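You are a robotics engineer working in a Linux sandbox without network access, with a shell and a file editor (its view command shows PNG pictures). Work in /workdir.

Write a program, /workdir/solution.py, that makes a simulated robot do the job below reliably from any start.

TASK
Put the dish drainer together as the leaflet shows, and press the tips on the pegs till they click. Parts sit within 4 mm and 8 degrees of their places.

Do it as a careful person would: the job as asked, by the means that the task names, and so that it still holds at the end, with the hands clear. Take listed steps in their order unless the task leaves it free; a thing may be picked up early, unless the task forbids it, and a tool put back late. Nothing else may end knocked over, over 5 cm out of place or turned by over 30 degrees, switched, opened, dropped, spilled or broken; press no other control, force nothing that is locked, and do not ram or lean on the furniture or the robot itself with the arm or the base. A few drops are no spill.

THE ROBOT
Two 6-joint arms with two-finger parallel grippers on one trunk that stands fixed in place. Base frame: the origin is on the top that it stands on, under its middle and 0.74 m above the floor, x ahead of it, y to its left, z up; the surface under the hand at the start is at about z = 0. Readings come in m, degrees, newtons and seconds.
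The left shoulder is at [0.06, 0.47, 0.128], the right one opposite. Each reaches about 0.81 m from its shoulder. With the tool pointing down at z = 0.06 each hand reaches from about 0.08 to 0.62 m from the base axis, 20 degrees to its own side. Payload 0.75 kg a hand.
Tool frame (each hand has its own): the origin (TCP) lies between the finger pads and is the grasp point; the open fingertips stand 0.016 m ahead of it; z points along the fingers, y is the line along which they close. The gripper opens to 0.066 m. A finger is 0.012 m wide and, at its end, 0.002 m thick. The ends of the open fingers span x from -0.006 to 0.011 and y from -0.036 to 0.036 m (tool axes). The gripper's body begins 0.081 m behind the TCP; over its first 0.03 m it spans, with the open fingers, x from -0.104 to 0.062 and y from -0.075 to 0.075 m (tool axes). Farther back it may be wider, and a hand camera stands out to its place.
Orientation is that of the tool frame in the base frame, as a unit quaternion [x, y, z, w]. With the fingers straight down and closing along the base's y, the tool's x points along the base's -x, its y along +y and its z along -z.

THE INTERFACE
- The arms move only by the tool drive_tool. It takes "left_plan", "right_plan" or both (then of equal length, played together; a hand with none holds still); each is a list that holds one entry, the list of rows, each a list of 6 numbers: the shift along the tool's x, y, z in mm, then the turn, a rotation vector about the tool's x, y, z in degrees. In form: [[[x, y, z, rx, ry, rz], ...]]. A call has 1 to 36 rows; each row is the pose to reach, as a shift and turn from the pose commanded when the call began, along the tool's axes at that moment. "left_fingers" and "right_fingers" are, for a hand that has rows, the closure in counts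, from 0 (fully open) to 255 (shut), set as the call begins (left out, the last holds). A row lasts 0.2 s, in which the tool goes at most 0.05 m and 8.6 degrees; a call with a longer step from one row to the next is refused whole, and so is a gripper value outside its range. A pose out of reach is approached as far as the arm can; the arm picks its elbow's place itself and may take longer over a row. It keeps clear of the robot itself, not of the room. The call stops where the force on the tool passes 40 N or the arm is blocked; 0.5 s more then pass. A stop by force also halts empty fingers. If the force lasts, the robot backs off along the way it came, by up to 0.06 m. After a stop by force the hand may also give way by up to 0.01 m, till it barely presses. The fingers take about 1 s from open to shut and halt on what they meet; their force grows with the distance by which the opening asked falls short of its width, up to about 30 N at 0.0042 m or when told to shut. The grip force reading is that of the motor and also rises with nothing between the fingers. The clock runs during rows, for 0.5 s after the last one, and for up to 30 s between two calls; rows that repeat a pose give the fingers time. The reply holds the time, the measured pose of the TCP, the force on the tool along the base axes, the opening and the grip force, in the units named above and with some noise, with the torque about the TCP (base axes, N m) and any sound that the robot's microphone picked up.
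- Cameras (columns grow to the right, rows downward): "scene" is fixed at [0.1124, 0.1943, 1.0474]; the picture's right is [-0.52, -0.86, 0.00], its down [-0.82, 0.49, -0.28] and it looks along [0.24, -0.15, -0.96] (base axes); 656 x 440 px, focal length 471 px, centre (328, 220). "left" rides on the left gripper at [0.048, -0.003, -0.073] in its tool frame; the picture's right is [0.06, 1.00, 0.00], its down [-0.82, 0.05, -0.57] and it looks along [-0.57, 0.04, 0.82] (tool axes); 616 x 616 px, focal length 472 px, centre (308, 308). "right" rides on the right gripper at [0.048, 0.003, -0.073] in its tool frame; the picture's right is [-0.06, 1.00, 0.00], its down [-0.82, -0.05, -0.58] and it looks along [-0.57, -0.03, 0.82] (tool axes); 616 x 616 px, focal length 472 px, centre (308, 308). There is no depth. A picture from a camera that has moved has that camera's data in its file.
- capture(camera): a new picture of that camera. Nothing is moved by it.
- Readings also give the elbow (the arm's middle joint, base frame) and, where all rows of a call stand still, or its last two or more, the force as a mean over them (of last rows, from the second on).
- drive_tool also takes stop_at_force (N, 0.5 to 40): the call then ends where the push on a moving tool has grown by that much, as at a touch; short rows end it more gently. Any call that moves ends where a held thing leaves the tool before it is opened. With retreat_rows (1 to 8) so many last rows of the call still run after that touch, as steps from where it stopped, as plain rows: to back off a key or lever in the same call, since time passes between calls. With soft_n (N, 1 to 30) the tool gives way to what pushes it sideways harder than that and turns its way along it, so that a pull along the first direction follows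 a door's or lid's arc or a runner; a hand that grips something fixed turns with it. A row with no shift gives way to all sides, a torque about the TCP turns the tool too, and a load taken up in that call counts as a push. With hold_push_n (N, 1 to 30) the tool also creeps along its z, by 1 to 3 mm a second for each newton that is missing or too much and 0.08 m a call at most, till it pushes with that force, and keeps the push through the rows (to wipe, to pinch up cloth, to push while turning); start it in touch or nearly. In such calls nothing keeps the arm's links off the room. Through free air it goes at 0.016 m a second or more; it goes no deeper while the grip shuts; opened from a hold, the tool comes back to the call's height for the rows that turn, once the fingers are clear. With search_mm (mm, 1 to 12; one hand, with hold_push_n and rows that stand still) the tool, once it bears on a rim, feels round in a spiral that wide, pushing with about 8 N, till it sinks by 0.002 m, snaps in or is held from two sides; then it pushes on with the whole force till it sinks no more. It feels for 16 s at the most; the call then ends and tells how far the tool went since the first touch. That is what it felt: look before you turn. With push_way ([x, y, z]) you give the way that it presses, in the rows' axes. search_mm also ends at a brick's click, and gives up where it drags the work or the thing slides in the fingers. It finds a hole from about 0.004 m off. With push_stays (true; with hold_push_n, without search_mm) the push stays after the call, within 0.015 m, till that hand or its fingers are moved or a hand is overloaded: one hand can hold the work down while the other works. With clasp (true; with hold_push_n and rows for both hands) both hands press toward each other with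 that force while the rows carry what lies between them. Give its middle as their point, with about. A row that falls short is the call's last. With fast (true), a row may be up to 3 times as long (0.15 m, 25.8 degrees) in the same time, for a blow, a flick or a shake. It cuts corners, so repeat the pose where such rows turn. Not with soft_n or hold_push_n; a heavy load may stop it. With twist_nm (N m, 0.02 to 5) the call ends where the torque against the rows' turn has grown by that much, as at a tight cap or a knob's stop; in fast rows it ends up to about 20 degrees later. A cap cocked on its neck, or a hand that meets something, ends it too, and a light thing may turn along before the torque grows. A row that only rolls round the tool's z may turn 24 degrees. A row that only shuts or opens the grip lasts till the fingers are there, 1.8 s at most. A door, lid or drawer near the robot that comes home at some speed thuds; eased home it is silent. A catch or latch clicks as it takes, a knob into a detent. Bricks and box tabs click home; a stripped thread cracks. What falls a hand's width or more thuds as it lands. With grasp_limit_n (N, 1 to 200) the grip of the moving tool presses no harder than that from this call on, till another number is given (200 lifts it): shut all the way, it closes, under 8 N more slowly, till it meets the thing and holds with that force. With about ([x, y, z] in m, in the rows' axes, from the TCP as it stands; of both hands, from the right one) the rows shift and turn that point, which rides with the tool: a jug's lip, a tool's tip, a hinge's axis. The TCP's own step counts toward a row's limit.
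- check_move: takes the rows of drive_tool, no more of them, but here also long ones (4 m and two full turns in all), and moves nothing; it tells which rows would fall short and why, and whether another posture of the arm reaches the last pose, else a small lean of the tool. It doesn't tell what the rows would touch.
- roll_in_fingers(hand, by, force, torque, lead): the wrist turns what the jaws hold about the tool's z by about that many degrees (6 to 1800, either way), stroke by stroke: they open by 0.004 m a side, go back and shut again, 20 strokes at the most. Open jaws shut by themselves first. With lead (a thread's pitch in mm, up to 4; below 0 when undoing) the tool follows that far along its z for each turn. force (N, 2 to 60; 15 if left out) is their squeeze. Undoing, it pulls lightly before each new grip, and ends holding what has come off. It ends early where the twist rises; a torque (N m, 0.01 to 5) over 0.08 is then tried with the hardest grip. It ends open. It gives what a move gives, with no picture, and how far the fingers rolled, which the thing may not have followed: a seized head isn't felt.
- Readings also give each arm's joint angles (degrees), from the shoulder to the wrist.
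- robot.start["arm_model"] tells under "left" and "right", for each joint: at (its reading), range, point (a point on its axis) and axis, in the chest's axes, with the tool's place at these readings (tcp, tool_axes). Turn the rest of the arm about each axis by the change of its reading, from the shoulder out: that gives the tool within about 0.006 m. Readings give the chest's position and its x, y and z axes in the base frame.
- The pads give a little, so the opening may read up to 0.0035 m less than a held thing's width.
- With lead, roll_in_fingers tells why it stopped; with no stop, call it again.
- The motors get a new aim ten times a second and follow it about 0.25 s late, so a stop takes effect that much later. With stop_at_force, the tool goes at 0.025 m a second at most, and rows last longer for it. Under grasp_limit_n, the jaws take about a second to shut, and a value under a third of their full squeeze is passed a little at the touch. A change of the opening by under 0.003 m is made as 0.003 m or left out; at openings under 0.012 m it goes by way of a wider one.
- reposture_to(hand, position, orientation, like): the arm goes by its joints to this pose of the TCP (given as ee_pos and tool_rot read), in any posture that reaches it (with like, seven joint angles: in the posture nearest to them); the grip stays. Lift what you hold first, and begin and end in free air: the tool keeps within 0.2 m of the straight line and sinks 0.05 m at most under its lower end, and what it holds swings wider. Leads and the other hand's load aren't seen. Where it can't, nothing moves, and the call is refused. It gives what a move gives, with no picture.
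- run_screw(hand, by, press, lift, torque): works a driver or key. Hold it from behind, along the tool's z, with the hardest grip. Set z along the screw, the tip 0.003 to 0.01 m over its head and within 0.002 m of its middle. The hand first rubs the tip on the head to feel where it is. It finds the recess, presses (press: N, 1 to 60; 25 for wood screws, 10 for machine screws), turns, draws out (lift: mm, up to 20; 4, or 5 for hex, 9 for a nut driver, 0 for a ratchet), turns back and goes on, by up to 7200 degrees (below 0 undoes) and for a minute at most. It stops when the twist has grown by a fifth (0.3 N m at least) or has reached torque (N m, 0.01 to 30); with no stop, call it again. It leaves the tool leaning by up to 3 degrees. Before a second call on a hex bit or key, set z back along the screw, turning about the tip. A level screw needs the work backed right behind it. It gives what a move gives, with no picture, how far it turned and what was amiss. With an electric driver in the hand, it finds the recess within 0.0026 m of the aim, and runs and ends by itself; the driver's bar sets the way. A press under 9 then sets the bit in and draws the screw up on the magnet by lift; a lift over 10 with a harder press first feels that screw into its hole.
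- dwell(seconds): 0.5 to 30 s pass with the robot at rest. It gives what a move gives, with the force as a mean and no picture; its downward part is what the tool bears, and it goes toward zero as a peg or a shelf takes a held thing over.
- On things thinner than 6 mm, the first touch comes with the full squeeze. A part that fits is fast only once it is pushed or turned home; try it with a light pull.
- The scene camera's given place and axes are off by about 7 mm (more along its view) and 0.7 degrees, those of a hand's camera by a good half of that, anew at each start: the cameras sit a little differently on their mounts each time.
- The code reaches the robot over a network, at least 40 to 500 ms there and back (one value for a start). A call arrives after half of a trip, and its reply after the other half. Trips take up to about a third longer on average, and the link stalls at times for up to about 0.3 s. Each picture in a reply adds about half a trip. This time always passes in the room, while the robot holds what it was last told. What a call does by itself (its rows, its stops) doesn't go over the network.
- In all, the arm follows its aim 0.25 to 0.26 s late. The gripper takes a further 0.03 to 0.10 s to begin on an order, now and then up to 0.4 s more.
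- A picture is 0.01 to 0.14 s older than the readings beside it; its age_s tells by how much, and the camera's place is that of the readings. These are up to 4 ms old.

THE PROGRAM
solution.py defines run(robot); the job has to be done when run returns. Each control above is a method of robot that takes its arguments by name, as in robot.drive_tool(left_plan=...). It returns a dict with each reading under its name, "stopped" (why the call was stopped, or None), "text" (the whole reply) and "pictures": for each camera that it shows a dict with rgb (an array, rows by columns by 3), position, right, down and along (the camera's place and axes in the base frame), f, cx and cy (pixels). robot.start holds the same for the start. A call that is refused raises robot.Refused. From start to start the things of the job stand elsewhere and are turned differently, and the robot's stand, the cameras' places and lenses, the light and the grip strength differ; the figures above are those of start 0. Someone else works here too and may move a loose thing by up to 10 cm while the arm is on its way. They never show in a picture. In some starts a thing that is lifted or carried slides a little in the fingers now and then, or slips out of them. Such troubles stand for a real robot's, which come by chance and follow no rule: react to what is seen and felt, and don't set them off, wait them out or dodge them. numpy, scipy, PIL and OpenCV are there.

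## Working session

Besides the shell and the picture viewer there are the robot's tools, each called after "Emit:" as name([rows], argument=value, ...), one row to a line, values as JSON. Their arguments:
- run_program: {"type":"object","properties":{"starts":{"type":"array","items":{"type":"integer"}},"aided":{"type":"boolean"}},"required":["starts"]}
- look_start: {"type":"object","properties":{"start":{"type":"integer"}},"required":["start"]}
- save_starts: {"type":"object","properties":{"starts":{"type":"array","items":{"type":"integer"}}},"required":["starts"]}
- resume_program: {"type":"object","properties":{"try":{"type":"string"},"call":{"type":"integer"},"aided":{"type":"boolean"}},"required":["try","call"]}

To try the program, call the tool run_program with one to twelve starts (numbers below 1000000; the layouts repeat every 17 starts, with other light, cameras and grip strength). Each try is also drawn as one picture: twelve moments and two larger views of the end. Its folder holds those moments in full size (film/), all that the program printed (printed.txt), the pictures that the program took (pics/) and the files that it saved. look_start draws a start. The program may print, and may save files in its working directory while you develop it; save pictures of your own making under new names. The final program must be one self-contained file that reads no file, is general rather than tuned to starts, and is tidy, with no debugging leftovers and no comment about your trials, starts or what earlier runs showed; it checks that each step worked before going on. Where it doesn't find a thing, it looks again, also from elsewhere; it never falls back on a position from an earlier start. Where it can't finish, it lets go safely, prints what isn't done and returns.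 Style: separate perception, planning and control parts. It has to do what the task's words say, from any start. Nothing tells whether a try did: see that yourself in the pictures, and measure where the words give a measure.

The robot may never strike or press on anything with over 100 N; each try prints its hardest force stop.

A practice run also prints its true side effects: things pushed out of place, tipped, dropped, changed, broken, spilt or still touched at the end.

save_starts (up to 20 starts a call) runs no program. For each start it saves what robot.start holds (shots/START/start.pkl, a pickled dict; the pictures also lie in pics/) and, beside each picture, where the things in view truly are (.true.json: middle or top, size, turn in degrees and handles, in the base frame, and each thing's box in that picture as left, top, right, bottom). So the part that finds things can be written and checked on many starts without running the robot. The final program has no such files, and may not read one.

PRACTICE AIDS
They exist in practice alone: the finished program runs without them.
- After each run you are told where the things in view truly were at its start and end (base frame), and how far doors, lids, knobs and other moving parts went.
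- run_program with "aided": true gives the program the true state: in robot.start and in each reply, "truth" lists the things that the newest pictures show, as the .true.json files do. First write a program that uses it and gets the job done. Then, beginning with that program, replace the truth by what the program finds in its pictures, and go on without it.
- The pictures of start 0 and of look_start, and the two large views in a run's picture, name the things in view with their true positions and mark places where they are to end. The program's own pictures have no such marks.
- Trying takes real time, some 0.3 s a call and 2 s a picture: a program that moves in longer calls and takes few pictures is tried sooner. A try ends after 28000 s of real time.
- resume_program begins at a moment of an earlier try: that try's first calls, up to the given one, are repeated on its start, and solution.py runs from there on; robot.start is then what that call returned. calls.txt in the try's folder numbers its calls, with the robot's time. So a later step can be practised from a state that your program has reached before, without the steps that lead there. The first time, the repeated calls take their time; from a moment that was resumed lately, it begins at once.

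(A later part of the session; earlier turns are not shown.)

```bash
cd /workdir && cat src/a1_geometry.py src/a2_linkage.py src/b_shapes.py
```

```text
import copy
from functools import lru_cache

import numpy as np
import cv2
from scipy.spatial.transform import Rotation

MM = 0.001
UP = np.array([0.0, 0.0, 1.0])


class Failed(Exception):
    """A step didn't work out; the message says what was seen or felt."""


class Missing(Failed):
    """A thing isn't where it was thought to be."""

    def __init__(self, name):
        super().__init__(f"the {name} isn't where it was")
        self.name = name


# ======================================================================================
# Geometry: poses are 4 x 4 matrices; small motions are (shift, rotation vector).
# ======================================================================================

def pose(position=(0, 0, 0), rotation=None):
    T = np.eye(4)
    T[:3, 3] = position
    if rotation is not None:
        T[:3, :3] = rotation
    return T


def turn(vector):
    return cv2.Rodrigues(np.asarray(vector, float))[0]


def turn_vector(R):
    return Rotation.from_matrix(R[..., :3, :3]).as_rotvec()


def from_axes(axes):
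    return Rotation.from_matrix(np.array(axes, float).T).as_matrix()


def spin(axis, degrees):
    return pose(rotation=turn(np.eye(3)['xyz'.index(axis)] * np.radians(degrees)))


def upright(x, y, yaw=0.0, z=0.0):
    return pose((x, y, z)) @ spin('z', yaw)


def yaw_of(T):
    return np.degrees(np.arctan2(T[1, 0], T[0, 0]))


def lean_of(T):
    return np.degrees(np.arccos(np.clip(T[2, 2], -1, 1)))


def inverse(T):
    return pose(-T[:3, :3].T @ T[:3, 3], T[:3, :3].T)


def apply(T, points):
    return np.asarray(points) @ T[:3, :3].T + T[:3, 3]


def motion(step):
    return pose(step[:3], turn(step[3:]))


def step_of(T):
    return np.r_[T[:3, 3], turn_vector(T)]


def cross_matrix(v):
    return np.array([[0, -v[2], v[1]], [v[2], 0, -v[0]], [-v[1], v[0], 0]])


def adjoint(T):
    """Carries a small motion given in T's own frame into the frame that T is given in."""
    A = np.zeros((6, 6))
    A[:3, :3] = A[3:, 3:] = T[:3, :3]
    A[:3, 3:] = cross_matrix(T[:3, 3]) @ T[:3, :3]
    return A


def unit(v):
    v = np.asarray(v, float)
    return v / np.maximum(np.linalg.norm(v, axis=-1, keepdims=True), 1e-12)


def spread(shift_mm, turn_degrees, pivot=(0, 0, 0)):
    """Covariance of a pose from its standard deviations; the turns are about the pivot."""
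    sigma = np.r_[np.broadcast_to(shift_mm, 3) * MM, np.radians(np.broadcast_to(turn_degrees, 3))]
    carry = adjoint(pose(pivot))
    return carry @ np.diag(sigma ** 2) @ carry.T


def flat_spread(shift_mm, turn_degrees):
    """Covariance of a thing that stands on the table."""
    return spread((shift_mm, shift_mm, 0.4), (0.1, 0.1, max(turn_degrees, 0.01)))


def is_near(A, B, distance, degrees):
    return (np.linalg.norm(A[:3, 3] - B[:3, 3]) < distance
            and np.linalg.norm(turn_vector(inverse(A) @ B)) < np.radians(degrees))


def raised(T, height):
    return pose((0, 0, height)) @ T


def about(axis, angles):
    """Turns about one axis (0, 1 or 2) as poses, for an array of angles."""
    T = np.zeros(np.shape(angles) + (4, 4))
    i, j = (axis + 1) % 3, (axis + 2) % 3
    T[..., axis, axis] = T[..., 3, 3] = 1
    T[..., i, i] = T[..., j, j] = np.cos(angles)
    T[..., j, i] = np.sin(angles)
    T[..., i, j] = -T[..., j, i]
    return T


class Linkage:
    """An arm's kinematics, from the robot's model of it: waist, shoulder, elbow and a ball wrist."""

    AXES = (2, 1, 1, 0, 1, 0)
    FLANGE = spin('y', 90)

    def __init__(self, model, chest):
        at, limits, points, axes = (np.array(model[key], float)[[0, 1, 3, 4, 5, 6]]
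                                    for key in ('at', 'range', 'point', 'axis'))
        self.shoulder, elbow, wrist = apply(chest, points[[1, 2, 4]])
        self.first_tool = chest @ pose(model['tcp'], from_axes(model['tool_axes']))
        self.lengths = np.linalg.norm(np.diff([self.shoulder, elbow, wrist, self.first_tool[:3, 3]], axis=0), axis=1)
        self.links = [pose((length, 0, 0)) for length in (0, *self.lengths[:2], 0, self.lengths[2], 0)]
        self.limits = np.tile([-np.pi, np.pi], (6, 1))
        q = min((self.solve(self.first_tool, way) for way in (1, -1)),
                key=lambda q: np.linalg.norm(self.frames(q)[1][:3, 3] - elbow))
        signs = np.sign((self.jacobian(q)[3:].T * (axes @ chest[:3, :3].T)).sum(1))
        limits = np.sort(q[:, None] + signs[:, None] * np.radians(limits - at[:, None]))
        self.limits = limits - 2 * np.pi * np.round(limits.mean(1, keepdims=True) / (2 * np.pi))

    def frames(self, q):
        """The frame at the far end of each joint's link; x runs along the link."""
        T, frames = pose(self.shoulder), []
        for k, axis in enumerate(self.AXES):
            T = T @ about(axis, q[..., k]) @ self.links[k]
            frames.append(T)
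        return frames

    def tool(self, q):
        return self.frames(q)[-1] @ self.FLANGE

    def jacobian(self, q):
        """The tool's shift and turn along the base's axes for a turn of each joint."""
        frames = self.frames(q)
        axes = np.array([T[:3, axis] for T, axis in zip(frames, self.AXES)])
        pivots = np.array([self.shoulder] + [T[:3, 3] for T in frames[:-1]])
        return np.vstack([np.cross(axes, frames[-1][:3, 3] - pivots).T, axes.T])

    def solve(self, T, elbow_way=1):
        """The joint angles, elbow up, for one tool pose or many; too far a pose gives a straight arm."""
        upper, fore, hand = self.lengths
        w = T[..., :3, 3] - hand * T[..., :3, 2] - self.shoulder
        bend = elbow_way * np.arccos(np.clip(((w ** 2).sum(-1) - upper ** 2 - fore ** 2) / (2 * upper * fore), -1, 1))
        waist = np.arctan2(w[..., 1], w[..., 0])
        lift = (-np.arctan2(w[..., 2], np.hypot(w[..., 0], w[..., 1]))
                - np.arctan2(fore * np.sin(bend), upper + fore * np.cos(bend)))
        R = np.swapaxes(about(2, waist) @ about(1, lift + bend), -1, -2) @ T @ self.FLANGE.T
        q = np.stack([waist, lift, bend, np.arctan2(R[..., 1, 0], -R[..., 2, 0]),
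                      np.arccos(np.clip(R[..., 0, 0], -1, 1)), np.arctan2(R[..., 0, 1], R[..., 0, 2])], -1)
        middle = self.limits.mean(1)
        return (q - middle + np.pi) % (2 * np.pi) - np.pi + middle

    def room(self, q):
        """How many degrees the nearest joint is from its end, from a straight elbow or from a straight wrist."""
        ends = np.minimum(q - self.limits[:, 0], self.limits[:, 1] - q).min(-1)
        return np.minimum(np.degrees(ends) - 2, np.minimum(np.degrees(q[..., 2]) - 16, np.degrees(q[..., 4]) - 12))


# ======================================================================================
# Shapes: the parts as lofted surfaces (sizes in mm), with their edges and what they hide.
# ======================================================================================

# How a surface differs from what lies behind it: a direction in RGB for faces that look up,
# one for walls, and the weight of a plain step in brightness of either sign.
GREY = np.ones(3) / 3
TEAL_HUE = np.array([-0.9, 0.5, 0.4])
WOOD_HUE = np.array([0.7, 0.0, -0.7])
LOOKS = {
    'plain': (0 * GREY, 0 * GREY, 1.0),
    'dark': (-0.8 * GREY, -0.8 * GREY, 0.2),
    'boss': (0.7 * GREY, -0.7 * GREY, 0.3),
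    'teal': (TEAL_HUE, TEAL_HUE, 0.1),
    'wood': (WOOD_HUE, WOOD_HUE, 0.5),
}


def circle(radius, z, centre=(0, 0), n=28):
    a = np.linspace(0, 2 * np.pi, n, endpoint=False)
    return np.c_[centre[0] + radius * np.cos(a), centre[1] + radius * np.sin(a), np.full(n, z)]


def rounded(length, width, radius, z, centre=(0, 0), n=7):
    corners = []
    for k, (sx, sy) in enumerate(((1, 1), (-1, 1), (-1, -1), (1, -1))):
        a = (k + (np.linspace(0, 1, n) if n > 1 else np.array([0.5]))) * np.pi / 2
        corners.append(np.c_[centre[0] + sx * (length / 2 - radius) + radius * np.cos(a),
                             centre[1] + sy * (width / 2 - radius) + radius * np.sin(a), np.full(n, z)])
    return np.vstack(corners)


class Loft:
    """A surface through closed rings that run anticlockwise about the way from one ring to the next."""

    def __init__(self, rings, look='plain', pitch=2.0):
        V = np.array(rings, float) * MM
        W = np.roll(V, -1, 1)
        quads = np.stack([V[:-1], W[:-1], W[1:], V[1:]], 2)
        normals = unit(np.cross(quads[:, :, 2] - quads[:, :, 0], quads[:, :, 3] - quads[:, :, 1]))
        self.vertices, self.quads, self.normals = V.reshape(-1, 3), quads.reshape(-1, 4, 3), normals.reshape(-1, 3)
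        start = np.vstack([V[1:-1].reshape(-1, 3), V[:-1].reshape(-1, 3)])
        way = np.vstack([W[1:-1].reshape(-1, 3), V[1:].reshape(-1, 3)]) - start
        left = np.vstack([normals[1:].reshape(-1, 3), np.roll(normals, 1, 1).reshape(-1, 3)])
        right = np.vstack([normals[:-1].reshape(-1, 3), self.normals])
        length = np.linalg.norm(way, axis=1)
        count = np.where(length > 1e-4, np.maximum(1, np.round(length / (pitch * MM))), 0).astype(int)
        i = np.repeat(np.arange(len(way)), count)
        share = (np.arange(len(i)) - np.repeat(np.cumsum(count) - count, count) + 0.5) / count[i]
        self.points, self.tangents = start[i] + share[:, None] * way[i], unit(way[i])
        self.left, self.right, self.span = left[i], right[i], length[i] / count[i]
        self.sharp = (self.left * self.right).sum(1) < np.cos(np.radians(25))
        self.convex = (np.cross(self.left, self.right) * self.tangents).sum(1) > 0
        self.top_hue, self.wall_hue, self.unsigned = (np.repeat([v], len(i), 0) for v in LOOKS[look])

    def hides(self, M, Q):
        """Which of the points Q lie behind this surface, posed by M; all in a camera's frame."""
        V = apply(M, self.vertices)
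        near = np.full(len(Q), V[:, 2].max() > 0.005)
        if V[:, 2].min() > 0.005:
            rays, bounds = Q[:, :2] / Q[:, 2:], V[:, :2] / V[:, 2:]
            near &= ((rays >= bounds.min(0)) & (rays <= bounds.max(0))).all(1)
        if near.any():
            C, n = apply(M, self.quads), self.normals @ M[:3, :3].T
            depth = (C[:, 0] * n).sum(1)
            C, n, depth = C[depth < -1e-9], n[depth < -1e-9], depth[depth < -1e-9]
            q = Q[near] - 1.2 * MM * unit(Q[near])
            hit = q @ n.T < depth
            for k in range(4):
                hit &= q @ np.cross(C[:, k], C[:, (k + 1) % 4]).T <= 1e-15
            near[near] = hit.any(1)
        return near


class Shape:
    def __init__(self, *lofts):
        self.lofts = lofts
        for name in 'vertices points tangents left right span sharp convex top_hue wall_hue unsigned'.split():
            setattr(self, name, np.concatenate([getattr(loft, name) for loft in lofts]))
        self.middle, self.tint = (self.vertices.min(0) + self.vertices.max(0)) / 2, lofts[0].top_hue[0]
        self.reach = np.linalg.norm(self.vertices - self.middle, axis=1).max()

    def hides(self, M, Q):
        hidden = np.zeros(len(Q), bool)
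        for loft in self.lofts:
            hidden |= loft.hides(M, Q)
        return hidden

    def edges(self, M, up):
        """The outline and crease samples that face a camera, how each should look, and its outer side.

        M takes the shape into the camera's frame; up is given in that frame."""
        ray = unit(inverse(M)[:3, 3] - self.points)
        a, b = (ray * self.left).sum(1), (ray * self.right).sum(1)
        outline = (a * b < 0) & self.convex
        i = np.flatnonzero(outline | (self.sharp & (a > 0.06) & (b > 0.06)))
        up = M[:3, :3].T @ up
        lit_left, lit_right, left_shows = self.left[i] @ up, self.right[i] @ up, a[i] > 0
        on_top = np.where(left_shows, lit_left, lit_right) > 0.5
        outward = np.where(left_shows, 1, -1) * outline[i]
        hue = np.where(on_top[:, None], self.top_hue[i], self.wall_hue[i]) * -outward[:, None]
        shading = np.sign(lit_right - lit_left) * (np.abs(lit_right - lit_left) > 0.25)
        hue = np.where(outline[i, None], hue, 0.65 * shading[:, None] * GREY)
        return i, hue, np.where(outline[i], self.unsigned[i], 1 - 0.65 * np.abs(shading)), outward


def lathe(profile, centre=(0, 0), look='plain', pitch=2.0):
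    return Loft([circle(radius, z, centre) for radius, z in profile], look, pitch)


def walls(profile, length, width, radius, centre=(0, 0), look='plain', pitch=2.0):
    """A rounded rectangle drawn through (inset, z) steps; an inset of None closes the face."""
    n = 7 if radius else 1
    return Loft([rounded(0, 0, 0, z, centre, n) if inset is None else
                 rounded(length - 2 * inset, width - 2 * inset, max(radius - inset, 0) if radius else 0, z, centre, n)
                 for inset, z in profile], look, pitch)


HOOP_SOCKETS = [-125.0, -92.0, -59.0, -26.0]
HOOP_HALF_SPAN = 40.0
PEG_SOCKETS = [(30.0, 50.0), (30.0, -50.0), (110.0, -55.0)]
CUP_FRAME = (105.0, 38.0)
FLOOR_Z, SOCKET_Z, FRAME_Z = 14.0, 34.0, 28.0
HOLDER_Z, HOLDER_SOCKET_Z = 18.0, 42.0
HOLDER_HOOPS = [-60.0, -20.0, 20.0, 60.0]
HOLDER_PEGS = [-75.0, -30.0, 15.0]
HOLDER_DIVIDER = 64.0
TIP_WIDTH, TIP_HEIGHT = 19.6, 21.8


def base_shape():
    rim = [(None, 0), (0.9, 0), (0, 3), (0, 21.3), (1, 22), (4.1, 22), (5, FLOOR_Z), (None, FLOOR_Z)]

    def socket(outer, mouth, bore, centre):
        return lathe([(outer + 0.2, FLOOR_Z), (outer, FLOOR_Z), (outer, SOCKET_Z), (mouth, SOCKET_Z),
                      (bore, SOCKET_Z - 1.6), (bore, FLOOR_Z)], centre, 'boss')
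    frame = [(-0.2, FLOOR_Z), (0, FLOOR_Z), (0, FRAME_Z), (2, FRAME_Z), (3.8, FRAME_Z - 2.2), (3.8, FLOOR_Z)]
    return Shape(walls(rim, 310, 200, 20, look='dark', pitch=4),
                 *[socket(7.65, 5.0, 3.43, (x, s * HOOP_HALF_SPAN)) for x in HOOP_SOCKETS for s in (1, -1)],
                 *[socket(9.55, 6.92, 5.35, centre) for centre in PEG_SOCKETS],
                 walls(frame, 61.2, 89.2, 14.6, CUP_FRAME, 'boss'))


def board(length, width):
    return walls([(None, 0), (0, 0), (0, HOLDER_Z), (None, HOLDER_Z)], length, width, 0, look='wood', pitch=3)


def holder_socket(foot, top, mouth, z, centre):
    return lathe([(foot + 0.2, HOLDER_Z), (foot, HOLDER_Z), (top, z), (mouth, z), (mouth - 1, z - 1.6), (mouth - 1, HOLDER_Z)],
                 centre)


def hoop_holder_shape():
    return Shape(board(170, 120), *[holder_socket(8.2, 7.4, 4.8, HOLDER_SOCKET_Z, (x, s * HOOP_HALF_SPAN))
                                    for x in HOLDER_HOOPS for s in (1, -1)])


def peg_holder_shape():
    cheek = [(-0.2, HOLDER_Z), (0, HOLDER_Z), (0, HOLDER_SOCKET_Z), (None, HOLDER_SOCKET_Z)]
    return Shape(board(190, 80), *[holder_socket(10.3, 9.4, 6.8, 38.4, (x, 0)) for x in HOLDER_PEGS],
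                 *[walls(cheek, 50.4, 5.6, 0, (HOLDER_DIVIDER, s * 5.8)) for s in (1, -1)])


def hoop_path(height, radius=3.0, bend=18.7):
    """The wire's middle line as (y, z) with its direction."""
    path = [((HOOP_HALF_SPAN, 0.0), (0, 1))]
    for middle, first in ((HOOP_HALF_SPAN - bend, 0), (bend - HOOP_HALF_SPAN, 90)):
        for a in np.radians(first + np.linspace(0, 90, 8)):
            path.append(((middle + bend * np.cos(a), height - radius - bend + bend * np.sin(a)),
                         (-np.sin(a), np.cos(a))))
    return path + [((-HOOP_HALF_SPAN, 0.0), (0, -1))]


def hoop_shape(height):
    path = hoop_path(height)
    a = np.linspace(0, 2 * np.pi, 16, endpoint=False)[:, None]
    radii = [0] + [3.02] * len(path) + [0]
    return Shape(Loft([np.array([0, y, z]) + r * (np.cos(a) * [1, 0, 0] + np.sin(a) * [0, dz, -dy])
                       for ((y, z), (dy, dz)), r in zip(path[:1] + path + path[-1:], radii)]))


def peg_shape():
    return Shape(lathe([(0, 0), (5.1, 0), (5.1, 21), (8.1, 21), (7, 108), (4, 108), (4, 117), (3, 118), (0, 118)]))


@lru_cache
def tip_shape(width=TIP_WIDTH):
    """The rubber tip; a grip squashes it along its y to a lesser width."""
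    profile = [(0, 10), (4.3, 10), (4.3, 0), (7.5, 0), (9.8, 1.7), (9.8, 17.5), (8, TIP_HEIGHT), (0, TIP_HEIGHT)]
    return Shape(Loft([circle(radius, z) * [1, width / TIP_WIDTH, 1] for radius, z in profile], 'teal', 1.5))


def cup_shape():
    ribs = [walls([(0, 3), (0, 85.5), (None, 85.5)], 4, 3, 0, (sx * 21, sy * 4), pitch=4) for sx in (1, -1) for sy in (1, -1)]
    return Shape(walls([(None, 0), (0, 0), (0, 89), (3, 89), (3, 3), (None, 3)], 52, 80, 10), *ribs)


def divider_shape():
    face = np.vstack([rounded(44.8, 112, 12, 0)[:14], rounded(44.8, 112, 4, 0)[14:]])
    return Shape(Loft([np.c_[k * face[:, 0], np.full(len(face), y), k * face[:, 1] + 56]
                       for k, y in ((0, 2), (1, 2), (1, -2), (0, -2))], 'teal'))


LEAFLET_FACE = pose((0, -95 * MM, 7 * MM)) @ spin('x', 60)


def leaflet_shape():
    def plate(length, width, centre, low, high):
        steps = [(None, low), (0, low), (0, high), (None, high)]
        rings = [rounded(*((0, 0) if inset is None else (length, width)), 0, z, centre, 1) for inset, z in steps]
        return Loft([apply(LEAFLET_FACE, ring * MM) / MM for ring in rings], pitch=8)
    return Shape(plate(420, 297, (0, 148.5), -4, 0),
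                 *[plate(133, 86, (134.2 * i, 50.8 + 87.3 * j), 0, 0.2) for i in (-1, 0, 1) for j in range(3)])


SHAPES = {'leaflet': leaflet_shape(), 'base': base_shape(), 'hoop holder': hoop_holder_shape(), 'peg holder': peg_holder_shape(),
          'tall hoop': hoop_shape(108.3), 'low hoop': hoop_shape(71.2), 'peg': peg_shape(), 'tip': tip_shape(),
          'cup': cup_shape(), 'divider': divider_shape()}



# ======================================================================================
# Bodies: the same things and the robot as prisms and balls, for distances.
# ======================================================================================

class Prism:
    """A box between two corners (mm) whose upright edges may be rounded."""

    def __init__(self, low, high, radius=0.0, frame=np.eye(4)):
        low, high = np.array(low) * MM, np.array(high) * MM
        self.frame, self.half, self.radius = frame @ pose((low + high) / 2), (high - low) / 2, radius * MM
        self.corners = apply(self.frame, self.half * (2 * np.indices((2, 2, 2)).reshape(3, -1).T - 1))

    def distance(self, points):
        d = np.abs((points - self.frame[:3, 3]) @ self.frame[:3, :3]) - self.half + [self.radius, self.radius, 0]

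        def joined(a, b):
            return np.hypot(np.maximum(a, 0), np.maximum(b, 0)) + np.minimum(np.maximum(a, b), 0)
        return joined(joined(d[:, 0], d[:, 1]) - self.radius, d[:, 2])

    def balls(self, least=0.003):
        """Balls (x, y, z, radius) that about fill the box."""
        r = max(self.half.min(), least)
        ticks = [np.linspace(r - h, h - r, int(np.ceil(1.4 * (h - r) / r)) + 1) if h > r else [0.0] for h in self.half]
        centres = apply(self.frame, np.stack(np.meshgrid(*ticks), -1).reshape(-1, 3))
        return np.c_[centres, np.full(len(centres), r * (1.0 if self.radius else 1.2))]

    def loft(self):
        (x, y, z), ends = self.half / MM, ((0, -1), (2, -1), (2, 1), (0, 1))
        return Loft([apply(self.frame, rounded(k * x, k * y, 0, s * z, n=1) * MM) / MM for k, s in ends], pitch=50)


class Body:
    def __init__(self, *prisms):
        self.prisms = prisms
        corners = np.vstack([prism.corners for prism in prisms])
        self.low, self.high = corners.min(0), corners.max(0)

    def gaps(self, balls, far=0.06):
        """The gap of each ball, given in the body's frame, up to far."""
        gaps = np.full(balls.shape[:-1], far)
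        near = (np.maximum(self.low - balls[..., :3], balls[..., :3] - self.high) < balls[..., 3:] + far).all(-1)
        if near.any():
            close = balls[near]
            gaps[near] = np.minimum(np.min([p.distance(close[:, :3]) for p in self.prisms], 0) - close[:, 3], far)
        return gaps

    def balls(self, least=0.003):
        return np.vstack([prism.balls(least) for prism in self.prisms])


def moved(T, balls):
    """Balls carried by one pose or by each of many."""
    centres = balls[..., :3] @ np.swapaxes(T[..., :3, :3], -1, -2) + T[..., None, :3, 3]
    return np.concatenate([centres, np.broadcast_to(balls[..., 3:], centres.shape[:-1] + (1,))], -1)


def block(length, width, low, high, centre=(0, 0), radius=0.0):
    x, y = centre
    return Prism((x - length / 2, y - width / 2, low), (x + length / 2, y + width / 2, high), radius)


def post(radius, low, high, centre=(0, 0)):
    return block(2 * radius, 2 * radius, low, high, centre, radius)


def fence(length, width, wall, low, high, centre=(0, 0)):
    x, y = centre
    return [block(wall, width, low, high, (x + s * (length - wall) / 2, y)) for s in (1, -1)] + \
           [block(length, wall, low, high, (x, y + s * (width - wall) / 2)) for s in (1, -1)]


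def hoop_body(height):
    return Body(block(6, 62, height - 6, height), *[post(3, 0, height - 12, (0, s * HOOP_HALF_SPAN)) for s in (1, -1)],
                *[block(6, 9, height - 13, height - 4, (0, s * 35)) for s in (1, -1)])


BODIES = {
    'leaflet': Body(Prism((-215, -5, -20), (215, 302, 5), frame=LEAFLET_FACE), block(420, 130, 0, 110, (0, 35))),
    'base': Body(block(310, 200, 0, FLOOR_Z, radius=20), *fence(310, 200, 5, 0, 22),
                 *fence(61, 89, 4, FLOOR_Z, FRAME_Z, CUP_FRAME), *[post(9.6, 0, SOCKET_Z, at) for at in PEG_SOCKETS],
                 *[post(7.7, 0, SOCKET_Z, (x, s * HOOP_HALF_SPAN)) for x in HOOP_SOCKETS for s in (1, -1)]),
    'hoop holder': Body(block(170, 120, 0, HOLDER_Z), *[post(8.3, 0, HOLDER_SOCKET_Z, (x, s * HOOP_HALF_SPAN))
                                                        for x in HOLDER_HOOPS for s in (1, -1)]),
    'peg holder': Body(block(190, 80, 0, HOLDER_Z), block(52, 17, 0, HOLDER_SOCKET_Z, (HOLDER_DIVIDER, 0)),
                       *[post(10.3, 0, HOLDER_SOCKET_Z, (x, 0)) for x in HOLDER_PEGS]),
    'tall hoop': hoop_body(108), 'low hoop': hoop_body(71),
    'peg': Body(post(8, 0, 118)), 'tip': Body(post(10, 0, 22)), 'divider': Body(block(44.5, 4, 0, 112)),
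    'cup': Body(*fence(52, 80, 3, 0, 89), block(52, 80, 0, 3)),
}

# The robot: upper arm and forearm in their links' frames, the hand without its fingers in the tool's.
UPPER_ARM = Body(Prism((-300, -42, -32), (30, 42, 72)))
FOREARM = Body(Prism((-320, -38, -32), (20, 38, 32)))
PALM = Body(Prism((-21, -76, -99), (21, 76, -74)), Prism((-38, -36, -180), (24, 36, -98)),
            Prism((38, -9, -96), (58, 9, -76)), Prism((-107, -30, -135), (-58, 30, -96)))
SHOULDER_STAND = Body(post(62, -128, 25), block(260, 200, -128, -106, (-40, 0), 40))
TRUNK = Body(post(55, 0, 90), Prism((-30, -45, 0), (30, 45, 750), 30, pose((0, 0, 0.06)) @ spin('y', -17)))

# Room that the arms keep out of: for good, and until it is known what stands there.
BEYOND_TABLE = Body(Prism((-1000, -1300, 0), (1000, -690, 220)), Prism((-1000, 600, 0), (1000, 1300, 1200)),
                    Prism((715, -1300, 0), (1300, 1300, 1200)))
UNSEEN_PARTS = Body(Prism((90, -620, 0), (800, 620, 135)))
UNSEEN_LEAFLET = Body(Prism((470, -300, 0), (800, 370, 270)))

# A finger as sections along the tool's z: z, x from, x to, y from and y to, counted from its tip's face.
FINGER = np.array([[15.5, -1, 9.3, 0, 1.6], [-38, -16, 22, 4, 21], [-44, -18, 29, 4.5, 27], [-74, -21, 24, 7, 29]])
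PAD_X, FINGERTIP_Z, FULL_GAP = 4.0 * MM, 15.5 * MM, 66 * MM


def finger_rings(gap, side, sections=FINGER):
    return np.array([[(x, side * (gap / 2 / MM + y), z) for x, y in ((x0, y0), (x0, y1), (x1, y1), (x1, y0))[::side]]
                     for z, x0, x1, y0, y1 in sections])


def finger_balls(gap):
    levels = np.array([15.5, 11, 6, 0, -7, -15, -24, -34, -44, -54, -64])
    sections = np.array([np.interp(-levels, -FINGER[:, 0], column) for column in FINGER.T]).T
    rings = np.vstack([finger_rings(gap, side, sections) for side in (1, -1)])
    points = np.concatenate([rings, (rings + rings[:, ::-1])[:, :2] / 2], 1).reshape(-1, 3) * MM
    return np.c_[points, 0.5 * MM + 0.02 * (FINGERTIP_Z - points[:, 2])]
```

```bash
cd /workdir && cat src/c_vision.py src/d_belief.py
```

```text
# ======================================================================================
# Perception 1: matching a shape's edges to one picture.
# ======================================================================================

def sample(image, uv):
    uv = np.asarray(uv, np.float32)
    flat = uv.reshape(-1, 2)
    padded = np.zeros((-(-len(flat) // 1024) * 1024, 2), np.float32)
    padded[:len(flat)] = flat
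    values = cv2.remap(image, padded.reshape(-1, 1024, 2), None, cv2.INTER_LINEAR)
    return values.reshape((-1,) + image.shape[2:])[:len(flat)].reshape(uv.shape[:-1] + image.shape[2:])


class Lens:
    """A pinhole camera. up: the room's upward way in its frame; blocked: pixels that the robot fills."""

    def __init__(self, f, centre, blocked, up):
        self.f, self.centre, self.blocked, self.up = f, centre, blocked, up
        self.size = np.array(blocked.shape[::-1])

    def project(self, Q):
        return self.centre + self.f * Q[..., :2] / np.maximum(Q[..., 2:], 1e-3)

    def ray(self, uv):
        uv = np.asarray(uv, float)
        return np.concatenate([(uv - self.centre) / self.f, np.ones(uv.shape[:-1] + (1,))], -1)

    def frames(self, Q, border=3):
        uv = self.project(Q)
        return (Q[..., 2] > 0.02) & (uv > border).all(-1) & (uv < self.size - 1 - border).all(-1)

    def shows(self, Q):
        inside = self.frames(Q)
        at = np.where(inside[..., None], self.project(Q), 0).astype(int)
        return inside & (self.blocked[at[..., 1], at[..., 0]] == 0)

    def block(self, Q, margin):
        """Marks the pixels of the convex body with the corners Q."""
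        if Q[:, 2].min() > 0.004:
            hull = cv2.convexHull(self.project(Q).round().astype(np.int32))
            cv2.fillConvexPoly(self.blocked, hull, 1)
            cv2.polylines(self.blocked, [hull], True, 1, int(2 * margin) + 1)


class Shot(Lens):
    """A picture with its camera, and its colour gradients relative to the local brightness."""

    def __init__(self, picture):
        self.rgb = np.asarray(picture['rgb'])[..., :3]
        self.given = pose(picture['position'], from_axes([picture[key] for key in ('right', 'down', 'along')]))
        super().__init__(picture['f'], np.array([picture['cx'], picture['cy']]) - 0.5,
                         np.zeros(self.rgb.shape[:2], np.uint8), self.given[2, :3])
        self.smooth = cv2.GaussianBlur(self.rgb.astype(np.float32), (0, 0), 0.8)
        self.gx = cv2.Sobel(self.smooth, cv2.CV_32F, 1, 0) / 8
        self.gy = cv2.Sobel(self.smooth, cv2.CV_32F, 0, 1) / 8
        self.level = cv2.GaussianBlur(self.smooth.mean(2), (0, 0), 1.5) + 25
        slope = np.hypot(self.gx.mean(2), self.gy.mean(2)) / self.level
        self.noise = max(0.004, 1.6 * float(np.median(slope)))
        self.fields = {}

    def firmness(self, slope):
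        """How surely a gradient of this size is an edge, from 0 to 1."""
        x = np.maximum(slope - self.noise, 0) / 0.014
        return x / (1 + x)

    def field(self, blur, tint):
        """Blurred edge directions: as doubled angles, so that clutter cancels, and as steps in one colour."""
        key = (round(2 * np.log2(blur)), *tint)
        if key not in self.fields:
            xx, yy, xy = ((a * b).mean(2) for a, b in ((self.gx, self.gx), (self.gy, self.gy), (self.gx, self.gy)))
            gain = self.firmness(np.sqrt(xx + yy) / self.level) / (xx + yy + 1e-9)
            step = np.dstack([self.gx @ tint, self.gy @ tint])
            size = np.linalg.norm(step, axis=2, keepdims=True) + 1e-9
            field = np.dstack([gain * (xx - yy), gain * 2 * xy, step / size * self.firmness(size / self.level[..., None])])
            field = (field * (self.blocked == 0)[..., None]).astype(np.float32)
            field = (cv2.GaussianBlur(field, (0, 0), blur) - cv2.blur(field, (int(3 * blur) * 2 + 1,) * 2)) * max(1.6, blur)
            self.fields[key] = field / np.maximum(np.linalg.norm(field, axis=2, keepdims=True) / 1.3, 1)
        return self.fields[key]


SWELL, SWELL_PIXELS = 0.15 * MM, 0.25  # how much thicker or thinner than its shape a thing may look


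class Edges:
    """The edge samples of a shape that a picture shows. covers: (shape, pose) of what may hide them."""

    def __init__(self, shot, shape, M, covers=(), most=900, whole=False):
        i, hue, unsigned, outward = shape.edges(M, shot.up)
        Q = apply(M, shape.points[i])
        along = shape.tangents[i] @ M[:3, :3].T * shape.span[i, None]
        length = np.linalg.norm(shot.project(Q + along / 2) - shot.project(Q - along / 2), axis=1)
        keep = np.flatnonzero((Q[:, 2] > 0.02) if whole else shot.shows(Q))
        self.share = len(keep) / max(len(Q), 1)
        spacing = max(2.5, np.minimum(length[keep], 8).sum() / most)
        marks = np.floor(np.cumsum(np.minimum(length[keep], spacing)) / spacing)
        keep = keep[np.diff(marks, prepend=0) > 0]
        keep = keep[~shape.hides(M, Q[keep])]
        self.share /= max(len(keep), 1)
        for cover, place in covers:
            keep = keep[~cover.hides(place, Q[keep])]
        self.share *= len(keep)
        self.shot, self.M, self.tint = shot, M, shape.tint
        self.points, self.tangents = shape.points[i[keep]], shape.tangents[i[keep]]
        self.hue, self.unsigned = hue[keep].astype(np.float32), unsigned[keep].astype(np.float32)
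        self.length = np.clip(length[keep], spacing, max(spacing, 8))
        self.swell = outward[keep] * np.hypot(SWELL_PIXELS, SWELL * shot.f / Q[keep, 2])

    def __len__(self):
        return len(self.points)

    def linear(self, M):
        """Pixels, unit normals, and the pixels' travel along these for a small motion of the shape."""
        R, Q = M[:3, :3], apply(M, self.points)
        uv = self.shot.project(Q)
        t = unit(self.shot.project(Q + self.tangents @ R.T * 1e-4) - uv)
        n = np.c_[-t[:, 1], t[:, 0]]
        depth = np.maximum(Q[:, 2:], 1e-3)
        push = np.c_[n, -(n * Q[:, :2] / depth).sum(1)] * self.shot.f / depth @ R
        return uv, n, np.c_[push, np.cross(self.points, push)]

    def candidates(self, uv, n, reach):
        """Offsets along the normals of the steps that the picture has there, and their firmness."""
        shot, s = self.shot, np.arange(-reach - 1, reach + 2)
        t = np.c_[n[:, 1], -n[:, 0]]
        line = uv[:, None] + s[:, None] * n[:, None]
        strip = line + np.array([-1.3, 0, 1.3])[:, None, None, None] * t[:, None]
        gx, gy = sample(shot.gx, strip).mean(0), sample(shot.gy, strip).mean(0)
        across = gx * n[:, None, :1] + gy * n[:, None, 1:]
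        aslant = np.abs((gx * t[:, None, :1] + gy * t[:, None, 1:]).mean(2))
        step = (np.maximum((across * self.hue[:, None]).sum(2), 0) + self.unsigned[:, None] * np.abs(across.mean(2)))
        a, b, c = step[:, :-2], step[:, 1:-1], step[:, 2:]
        slope = (b - 0.7 * aslant[:, 1:-1]) / np.maximum(sample(shot.level, line[:, 1:-1]), 25)
        firm = shot.firmness(slope) * ((b >= a) & (b > c)) * (sample(shot.blocked, line[:, 1:-1]) == 0)
        offset = s[1:-1] + np.clip(0.5 * (a - c) / np.minimum(a - 2 * b + c, -1e-6), -0.5, 0.5)
        best = np.argsort(-firm, 1)[:, :max(2, int(reach * 0.7))]
        return np.take_along_axis(offset, best, 1), np.take_along_axis(firm, best, 1)

    def scan(self, poses, blur):
        """The mean edge evidence at each of many poses near the one that these edges were taken at."""
        _, n, _ = self.linear(self.M)
        sign = np.clip(self.hue @ self.tint / max(self.tint @ self.tint, 1e-9), -1, 1)[:, None]
        facing = np.c_[np.c_[n[:, 0] ** 2 - n[:, 1] ** 2, 2 * n[:, 0] * n[:, 1]] * (1 - 0.7 * np.abs(sign)), sign * n]
        facing = (facing * (self.length / self.length.sum())[:, None]).astype(np.float32)
        lens = np.array([[self.shot.f, 0, self.shot.centre[0]], [0, self.shot.f, self.shot.centre[1]], [0, 0, 1]])
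        rows = (lens @ poses[:, :3]).astype(np.float32).transpose(1, 0, 2)
        points, merits = np.c_[self.points, np.ones(len(self))].astype(np.float32).T, []
        for k in range(0, len(poses), 10000):
            u, v, depth = rows[:, k:k + 10000] @ points
            values = cv2.remap(self.shot.field(blur, self.tint), u / depth, v / depth, cv2.INTER_LINEAR)
            merits.append(values.reshape(len(values), -1) @ facing.ravel())
        return np.concatenate(merits)


class Match:
    """A fitted pose M. information and pull: what the picture alone says about a small motion from it.

    score: how much of the edges in view was found; seen: their length in pixels; share: how much of
    the shape is in view; strain: the squared distance from the expected pose in standard deviations."""

    def __init__(self, M, information=np.zeros((6, 6)), pull=np.zeros(6), score=0.0, seen=0.0, share=0.0, strain=0.0):
        self.M, self.information, self.pull = M, information, pull
        self.score, self.seen, self.share, self.strain = score, seen, share, strain


EDGE_RUN = 30.0  # pixels of edge that count as one independent measurement


def refine(shot, shape, start, expected, covariance, covers=(), widths=(4.0, 2.5, 1.5, 0.9, 0.6)):
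    """Fits a pose near start, held toward the expected one; matches are soft and narrow step by step."""
    M, stiffness, edges, step = start, np.eye(7), None, np.zeros(7)
    stiffness[:6, :6] = np.linalg.inv(covariance)
    for k, width in enumerate(widths):
        if k in (0, len(widths) - 2):
            edges = Edges(shot, shape, M, covers, 400 if k < len(widths) - 2 else 900)
        if len(edges) < 8:
            return Match(start)
        uv, n, J = edges.linear(M)
        offsets, firm = edges.candidates(uv, n, int(3 * width + 1.5))
        J, away = np.c_[J, edges.swell], np.r_[step_of(inverse(expected) @ M), 0]
        step[:6] = 0
        for _ in range(8):
            share = firm ** 2 * np.exp(-0.5 * ((offsets - (J @ step)[:, None]) / width) ** 2)
            total = share.sum(1)
            target = (share * offsets).sum(1) / (total + 1e-12)
            weight = total / (total + 0.12) * edges.length / EDGE_RUN / (0.35 + 0.25 * width) ** 2
            information = J.T @ (J * weight[:, None])
            step = np.linalg.solve(information + stiffness, J.T @ (weight * target) - stiffness @ away)
        M = M @ motion(step[:6])
    found = (firm * np.exp(-0.5 * ((offsets - (J @ step)[:, None]) / 0.8) ** 2)).max(1)
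    away = away + step
    shape_only = information[:6, :6] - np.outer(information[:6, 6], information[6, :6]) / (information[6, 6] + 1)
    return Match(M, shape_only, (J.T @ (weight * (target - J @ step)))[:6],
                 float(found @ edges.length / edges.length.sum()), float(edges.length.sum()), edges.share,
                 float(away @ stiffness @ away))


def locate(shot, shape, expected, covariance, covers=(), tries=3):
    """Finds a shape anywhere that the covariance of its expected pose allows."""
    edges = Edges(shot, shape, expected, covers, 160)
    if len(edges) < 8:
        return Match(expected)
    uv, _, J = edges.linear(expected)
    _, _, J_along = Edges.linear(turned_edges(edges, expected), expected)
    root = np.linalg.cholesky(covariance)
    travel = root.T @ (J.T @ J + J_along.T @ J_along) @ root / len(edges)
    sizes, modes = np.linalg.eigh(travel)
    sizes = np.sqrt(np.maximum(sizes, 0))
    starts = [expected]
    if sizes[-1] > 1.5:
        spacing = 2.5
        while np.prod(2 * np.floor(3 * sizes / spacing) + 1) > 9000:
            spacing *= 1.15
        ticks = [np.arange(-(3 * s // spacing), 3 * s // spacing + 1) * spacing / max(s, 1e-9) for s in sizes]
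        grid = np.stack(np.meshgrid(*ticks), -1).reshape(-1, 6)
        grid = grid[(grid ** 2).sum(1) < 14]
        steps = grid @ (root @ modes).T
        moves = np.tile(np.eye(4), (len(steps), 1, 1))
        moves[:, :3, :3], moves[:, :3, 3] = Rotation.from_rotvec(steps[:, 3:]).as_matrix(), steps[:, :3]
        merit = edges.scan(expected @ moves, 1.5 if spacing < 3.5 else 2.5 if spacing < 6 else 4.0)
        merit -= 0.002 * (grid ** 2).sum(1)
        starts = [expected] * (tries > 1)
        for _ in range(tries):
            best = merit.argmax()
            if np.isfinite(merit[best]) and (tries == 1 or grid[best].any()):
                starts.append(expected @ moves[best])
            merit[np.linalg.norm((grid - grid[best]) * sizes, axis=1) < 2.2 * spacing] = -np.inf
    matches = [refine(shot, shape, start, expected, covariance, covers) for start in starts]
    return max(matches, key=lambda m: m.score * min(1.0, m.seen / edges.length.sum()) ** 0.5 - 0.002 * m.strain)


def turned_edges(edges, M):
    """The same samples with tangents at right angles in the picture, to measure travel along the edges."""
    other = copy.copy(edges)
    other.tangents = unit(np.cross(edges.tangents, edges.points - inverse(M)[:3, 3]))
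    return other


# ======================================================================================
# Perception 2: one Kalman filter over the arms' errors, the cameras and all things.
# ======================================================================================

JOINT_DOUBT = np.radians([1.0, 0.6, 1.5, 2.0, 2.0, 2.5])
JOINT_DRIFT = np.radians([0.02, 0.02, 0.02, 0.03, 0.03, 0.03])


class Belief:
    """A tree of uncertain poses. Its roots are the table (None) and the two tools.

    A tool lies where its arm's readings put it once each joint's unknown offset is added."""

    def __init__(self, linkages):
        self.linkages = linkages
        self.P = np.zeros((0, 0))
        self.slot, self.parent, self.local, self.offsets, self.angles = {}, {}, {}, {}, {}
        for side, linkage in linkages.items():
            self.offsets[side], self.angles[side] = np.zeros(6), linkage.solve(linkage.first_tool)
            self.renew(side, np.diag(JOINT_DOUBT ** 2))

    def renew(self, name, covariance):
        if name not in self.slot:
            self.slot[name] = slice(len(self.P), len(self.P) + 6)
            self.P = np.pad(self.P, (0, 6))
        own = self.slot[name]
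        self.P[own] = self.P[:, own] = 0
        self.P[own, own] = covariance

    def put(self, name, parent, local, covariance):
        self.parent[name], self.local[name] = parent, local
        self.renew(name, covariance)

    def loosen(self, name, covariance):
        self.P[self.slot[name], self.slot[name]] += covariance

    def state(self):
        return self.P.copy(), dict(self.parent), dict(self.local), dict(self.offsets)

    def restore(self, state):
        self.P, self.parent, self.local, self.offsets = state

    def joints(self, side):
        return self.angles[side] + self.offsets[side]

    def pose(self, name):
        if name is None:
            return np.eye(4)
        if name in self.linkages:
            return self.linkages[name].tool(self.joints(name))
        return self.pose(self.parent[name]) @ self.local[name]

    def sensitivity(self, name):
        """How a pose moves, in its own frame, with each of the filter's unknowns."""
        J = np.zeros((6, len(self.P)))
        if name in self.linkages:
            back = adjoint(pose(rotation=self.pose(name)[:3, :3].T))
            J[:, self.slot[name]] = back @ self.linkages[name].jacobian(self.joints(name))
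        elif name is not None:
            J = adjoint(inverse(self.local[name])) @ self.sensitivity(self.parent[name])
            J[:, self.slot[name]] += np.eye(6)
        return J

    def between(self, frame, name):
        M = inverse(self.pose(frame)) @ self.pose(name)
        return M, self.sensitivity(name) - adjoint(inverse(M)) @ self.sensitivity(frame)

    def expect(self, frame, name):
        """The pose of a thing in the frame of another, with its covariance."""
        M, J = self.between(frame, name)
        return M, J @ self.P @ J.T + spread(0.02, 0.005)

    def attach(self, name, parent, turned=np.eye(4)):
        """From now on the thing moves with this parent."""
        M, J = self.between(parent, name)
        change = np.eye(len(self.P))
        change[self.slot[name]] = adjoint(inverse(turned)) @ J
        self.P = change @ self.P @ change.T
        self.parent[name], self.local[name] = parent, M @ turned

    def learn(self, frame, name, match):
        """Takes in a measured pose of a thing in a frame, by an iterated update."""
        total = np.zeros(len(self.P))
        for _ in range(3):
            M, J = self.between(frame, name)
            gain = self.P @ J.T @ np.linalg.inv(np.eye(6) + match.information @ J @ self.P @ J.T)
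            wanted = gain @ (match.information @ (step_of(inverse(M) @ match.M) + J @ total) + match.pull)
            self.shift(wanted - total)
            total = wanted
        self.P = self.P - gain @ match.information @ J @ self.P
        self.P = (self.P + self.P.T) / 2

    def shift(self, steps):
        for name, own in self.slot.items():
            if name in self.linkages:
                self.offsets[name] = self.offsets[name] + steps[own]
            else:
                self.local[name] = self.local[name] @ motion(steps[own])
```

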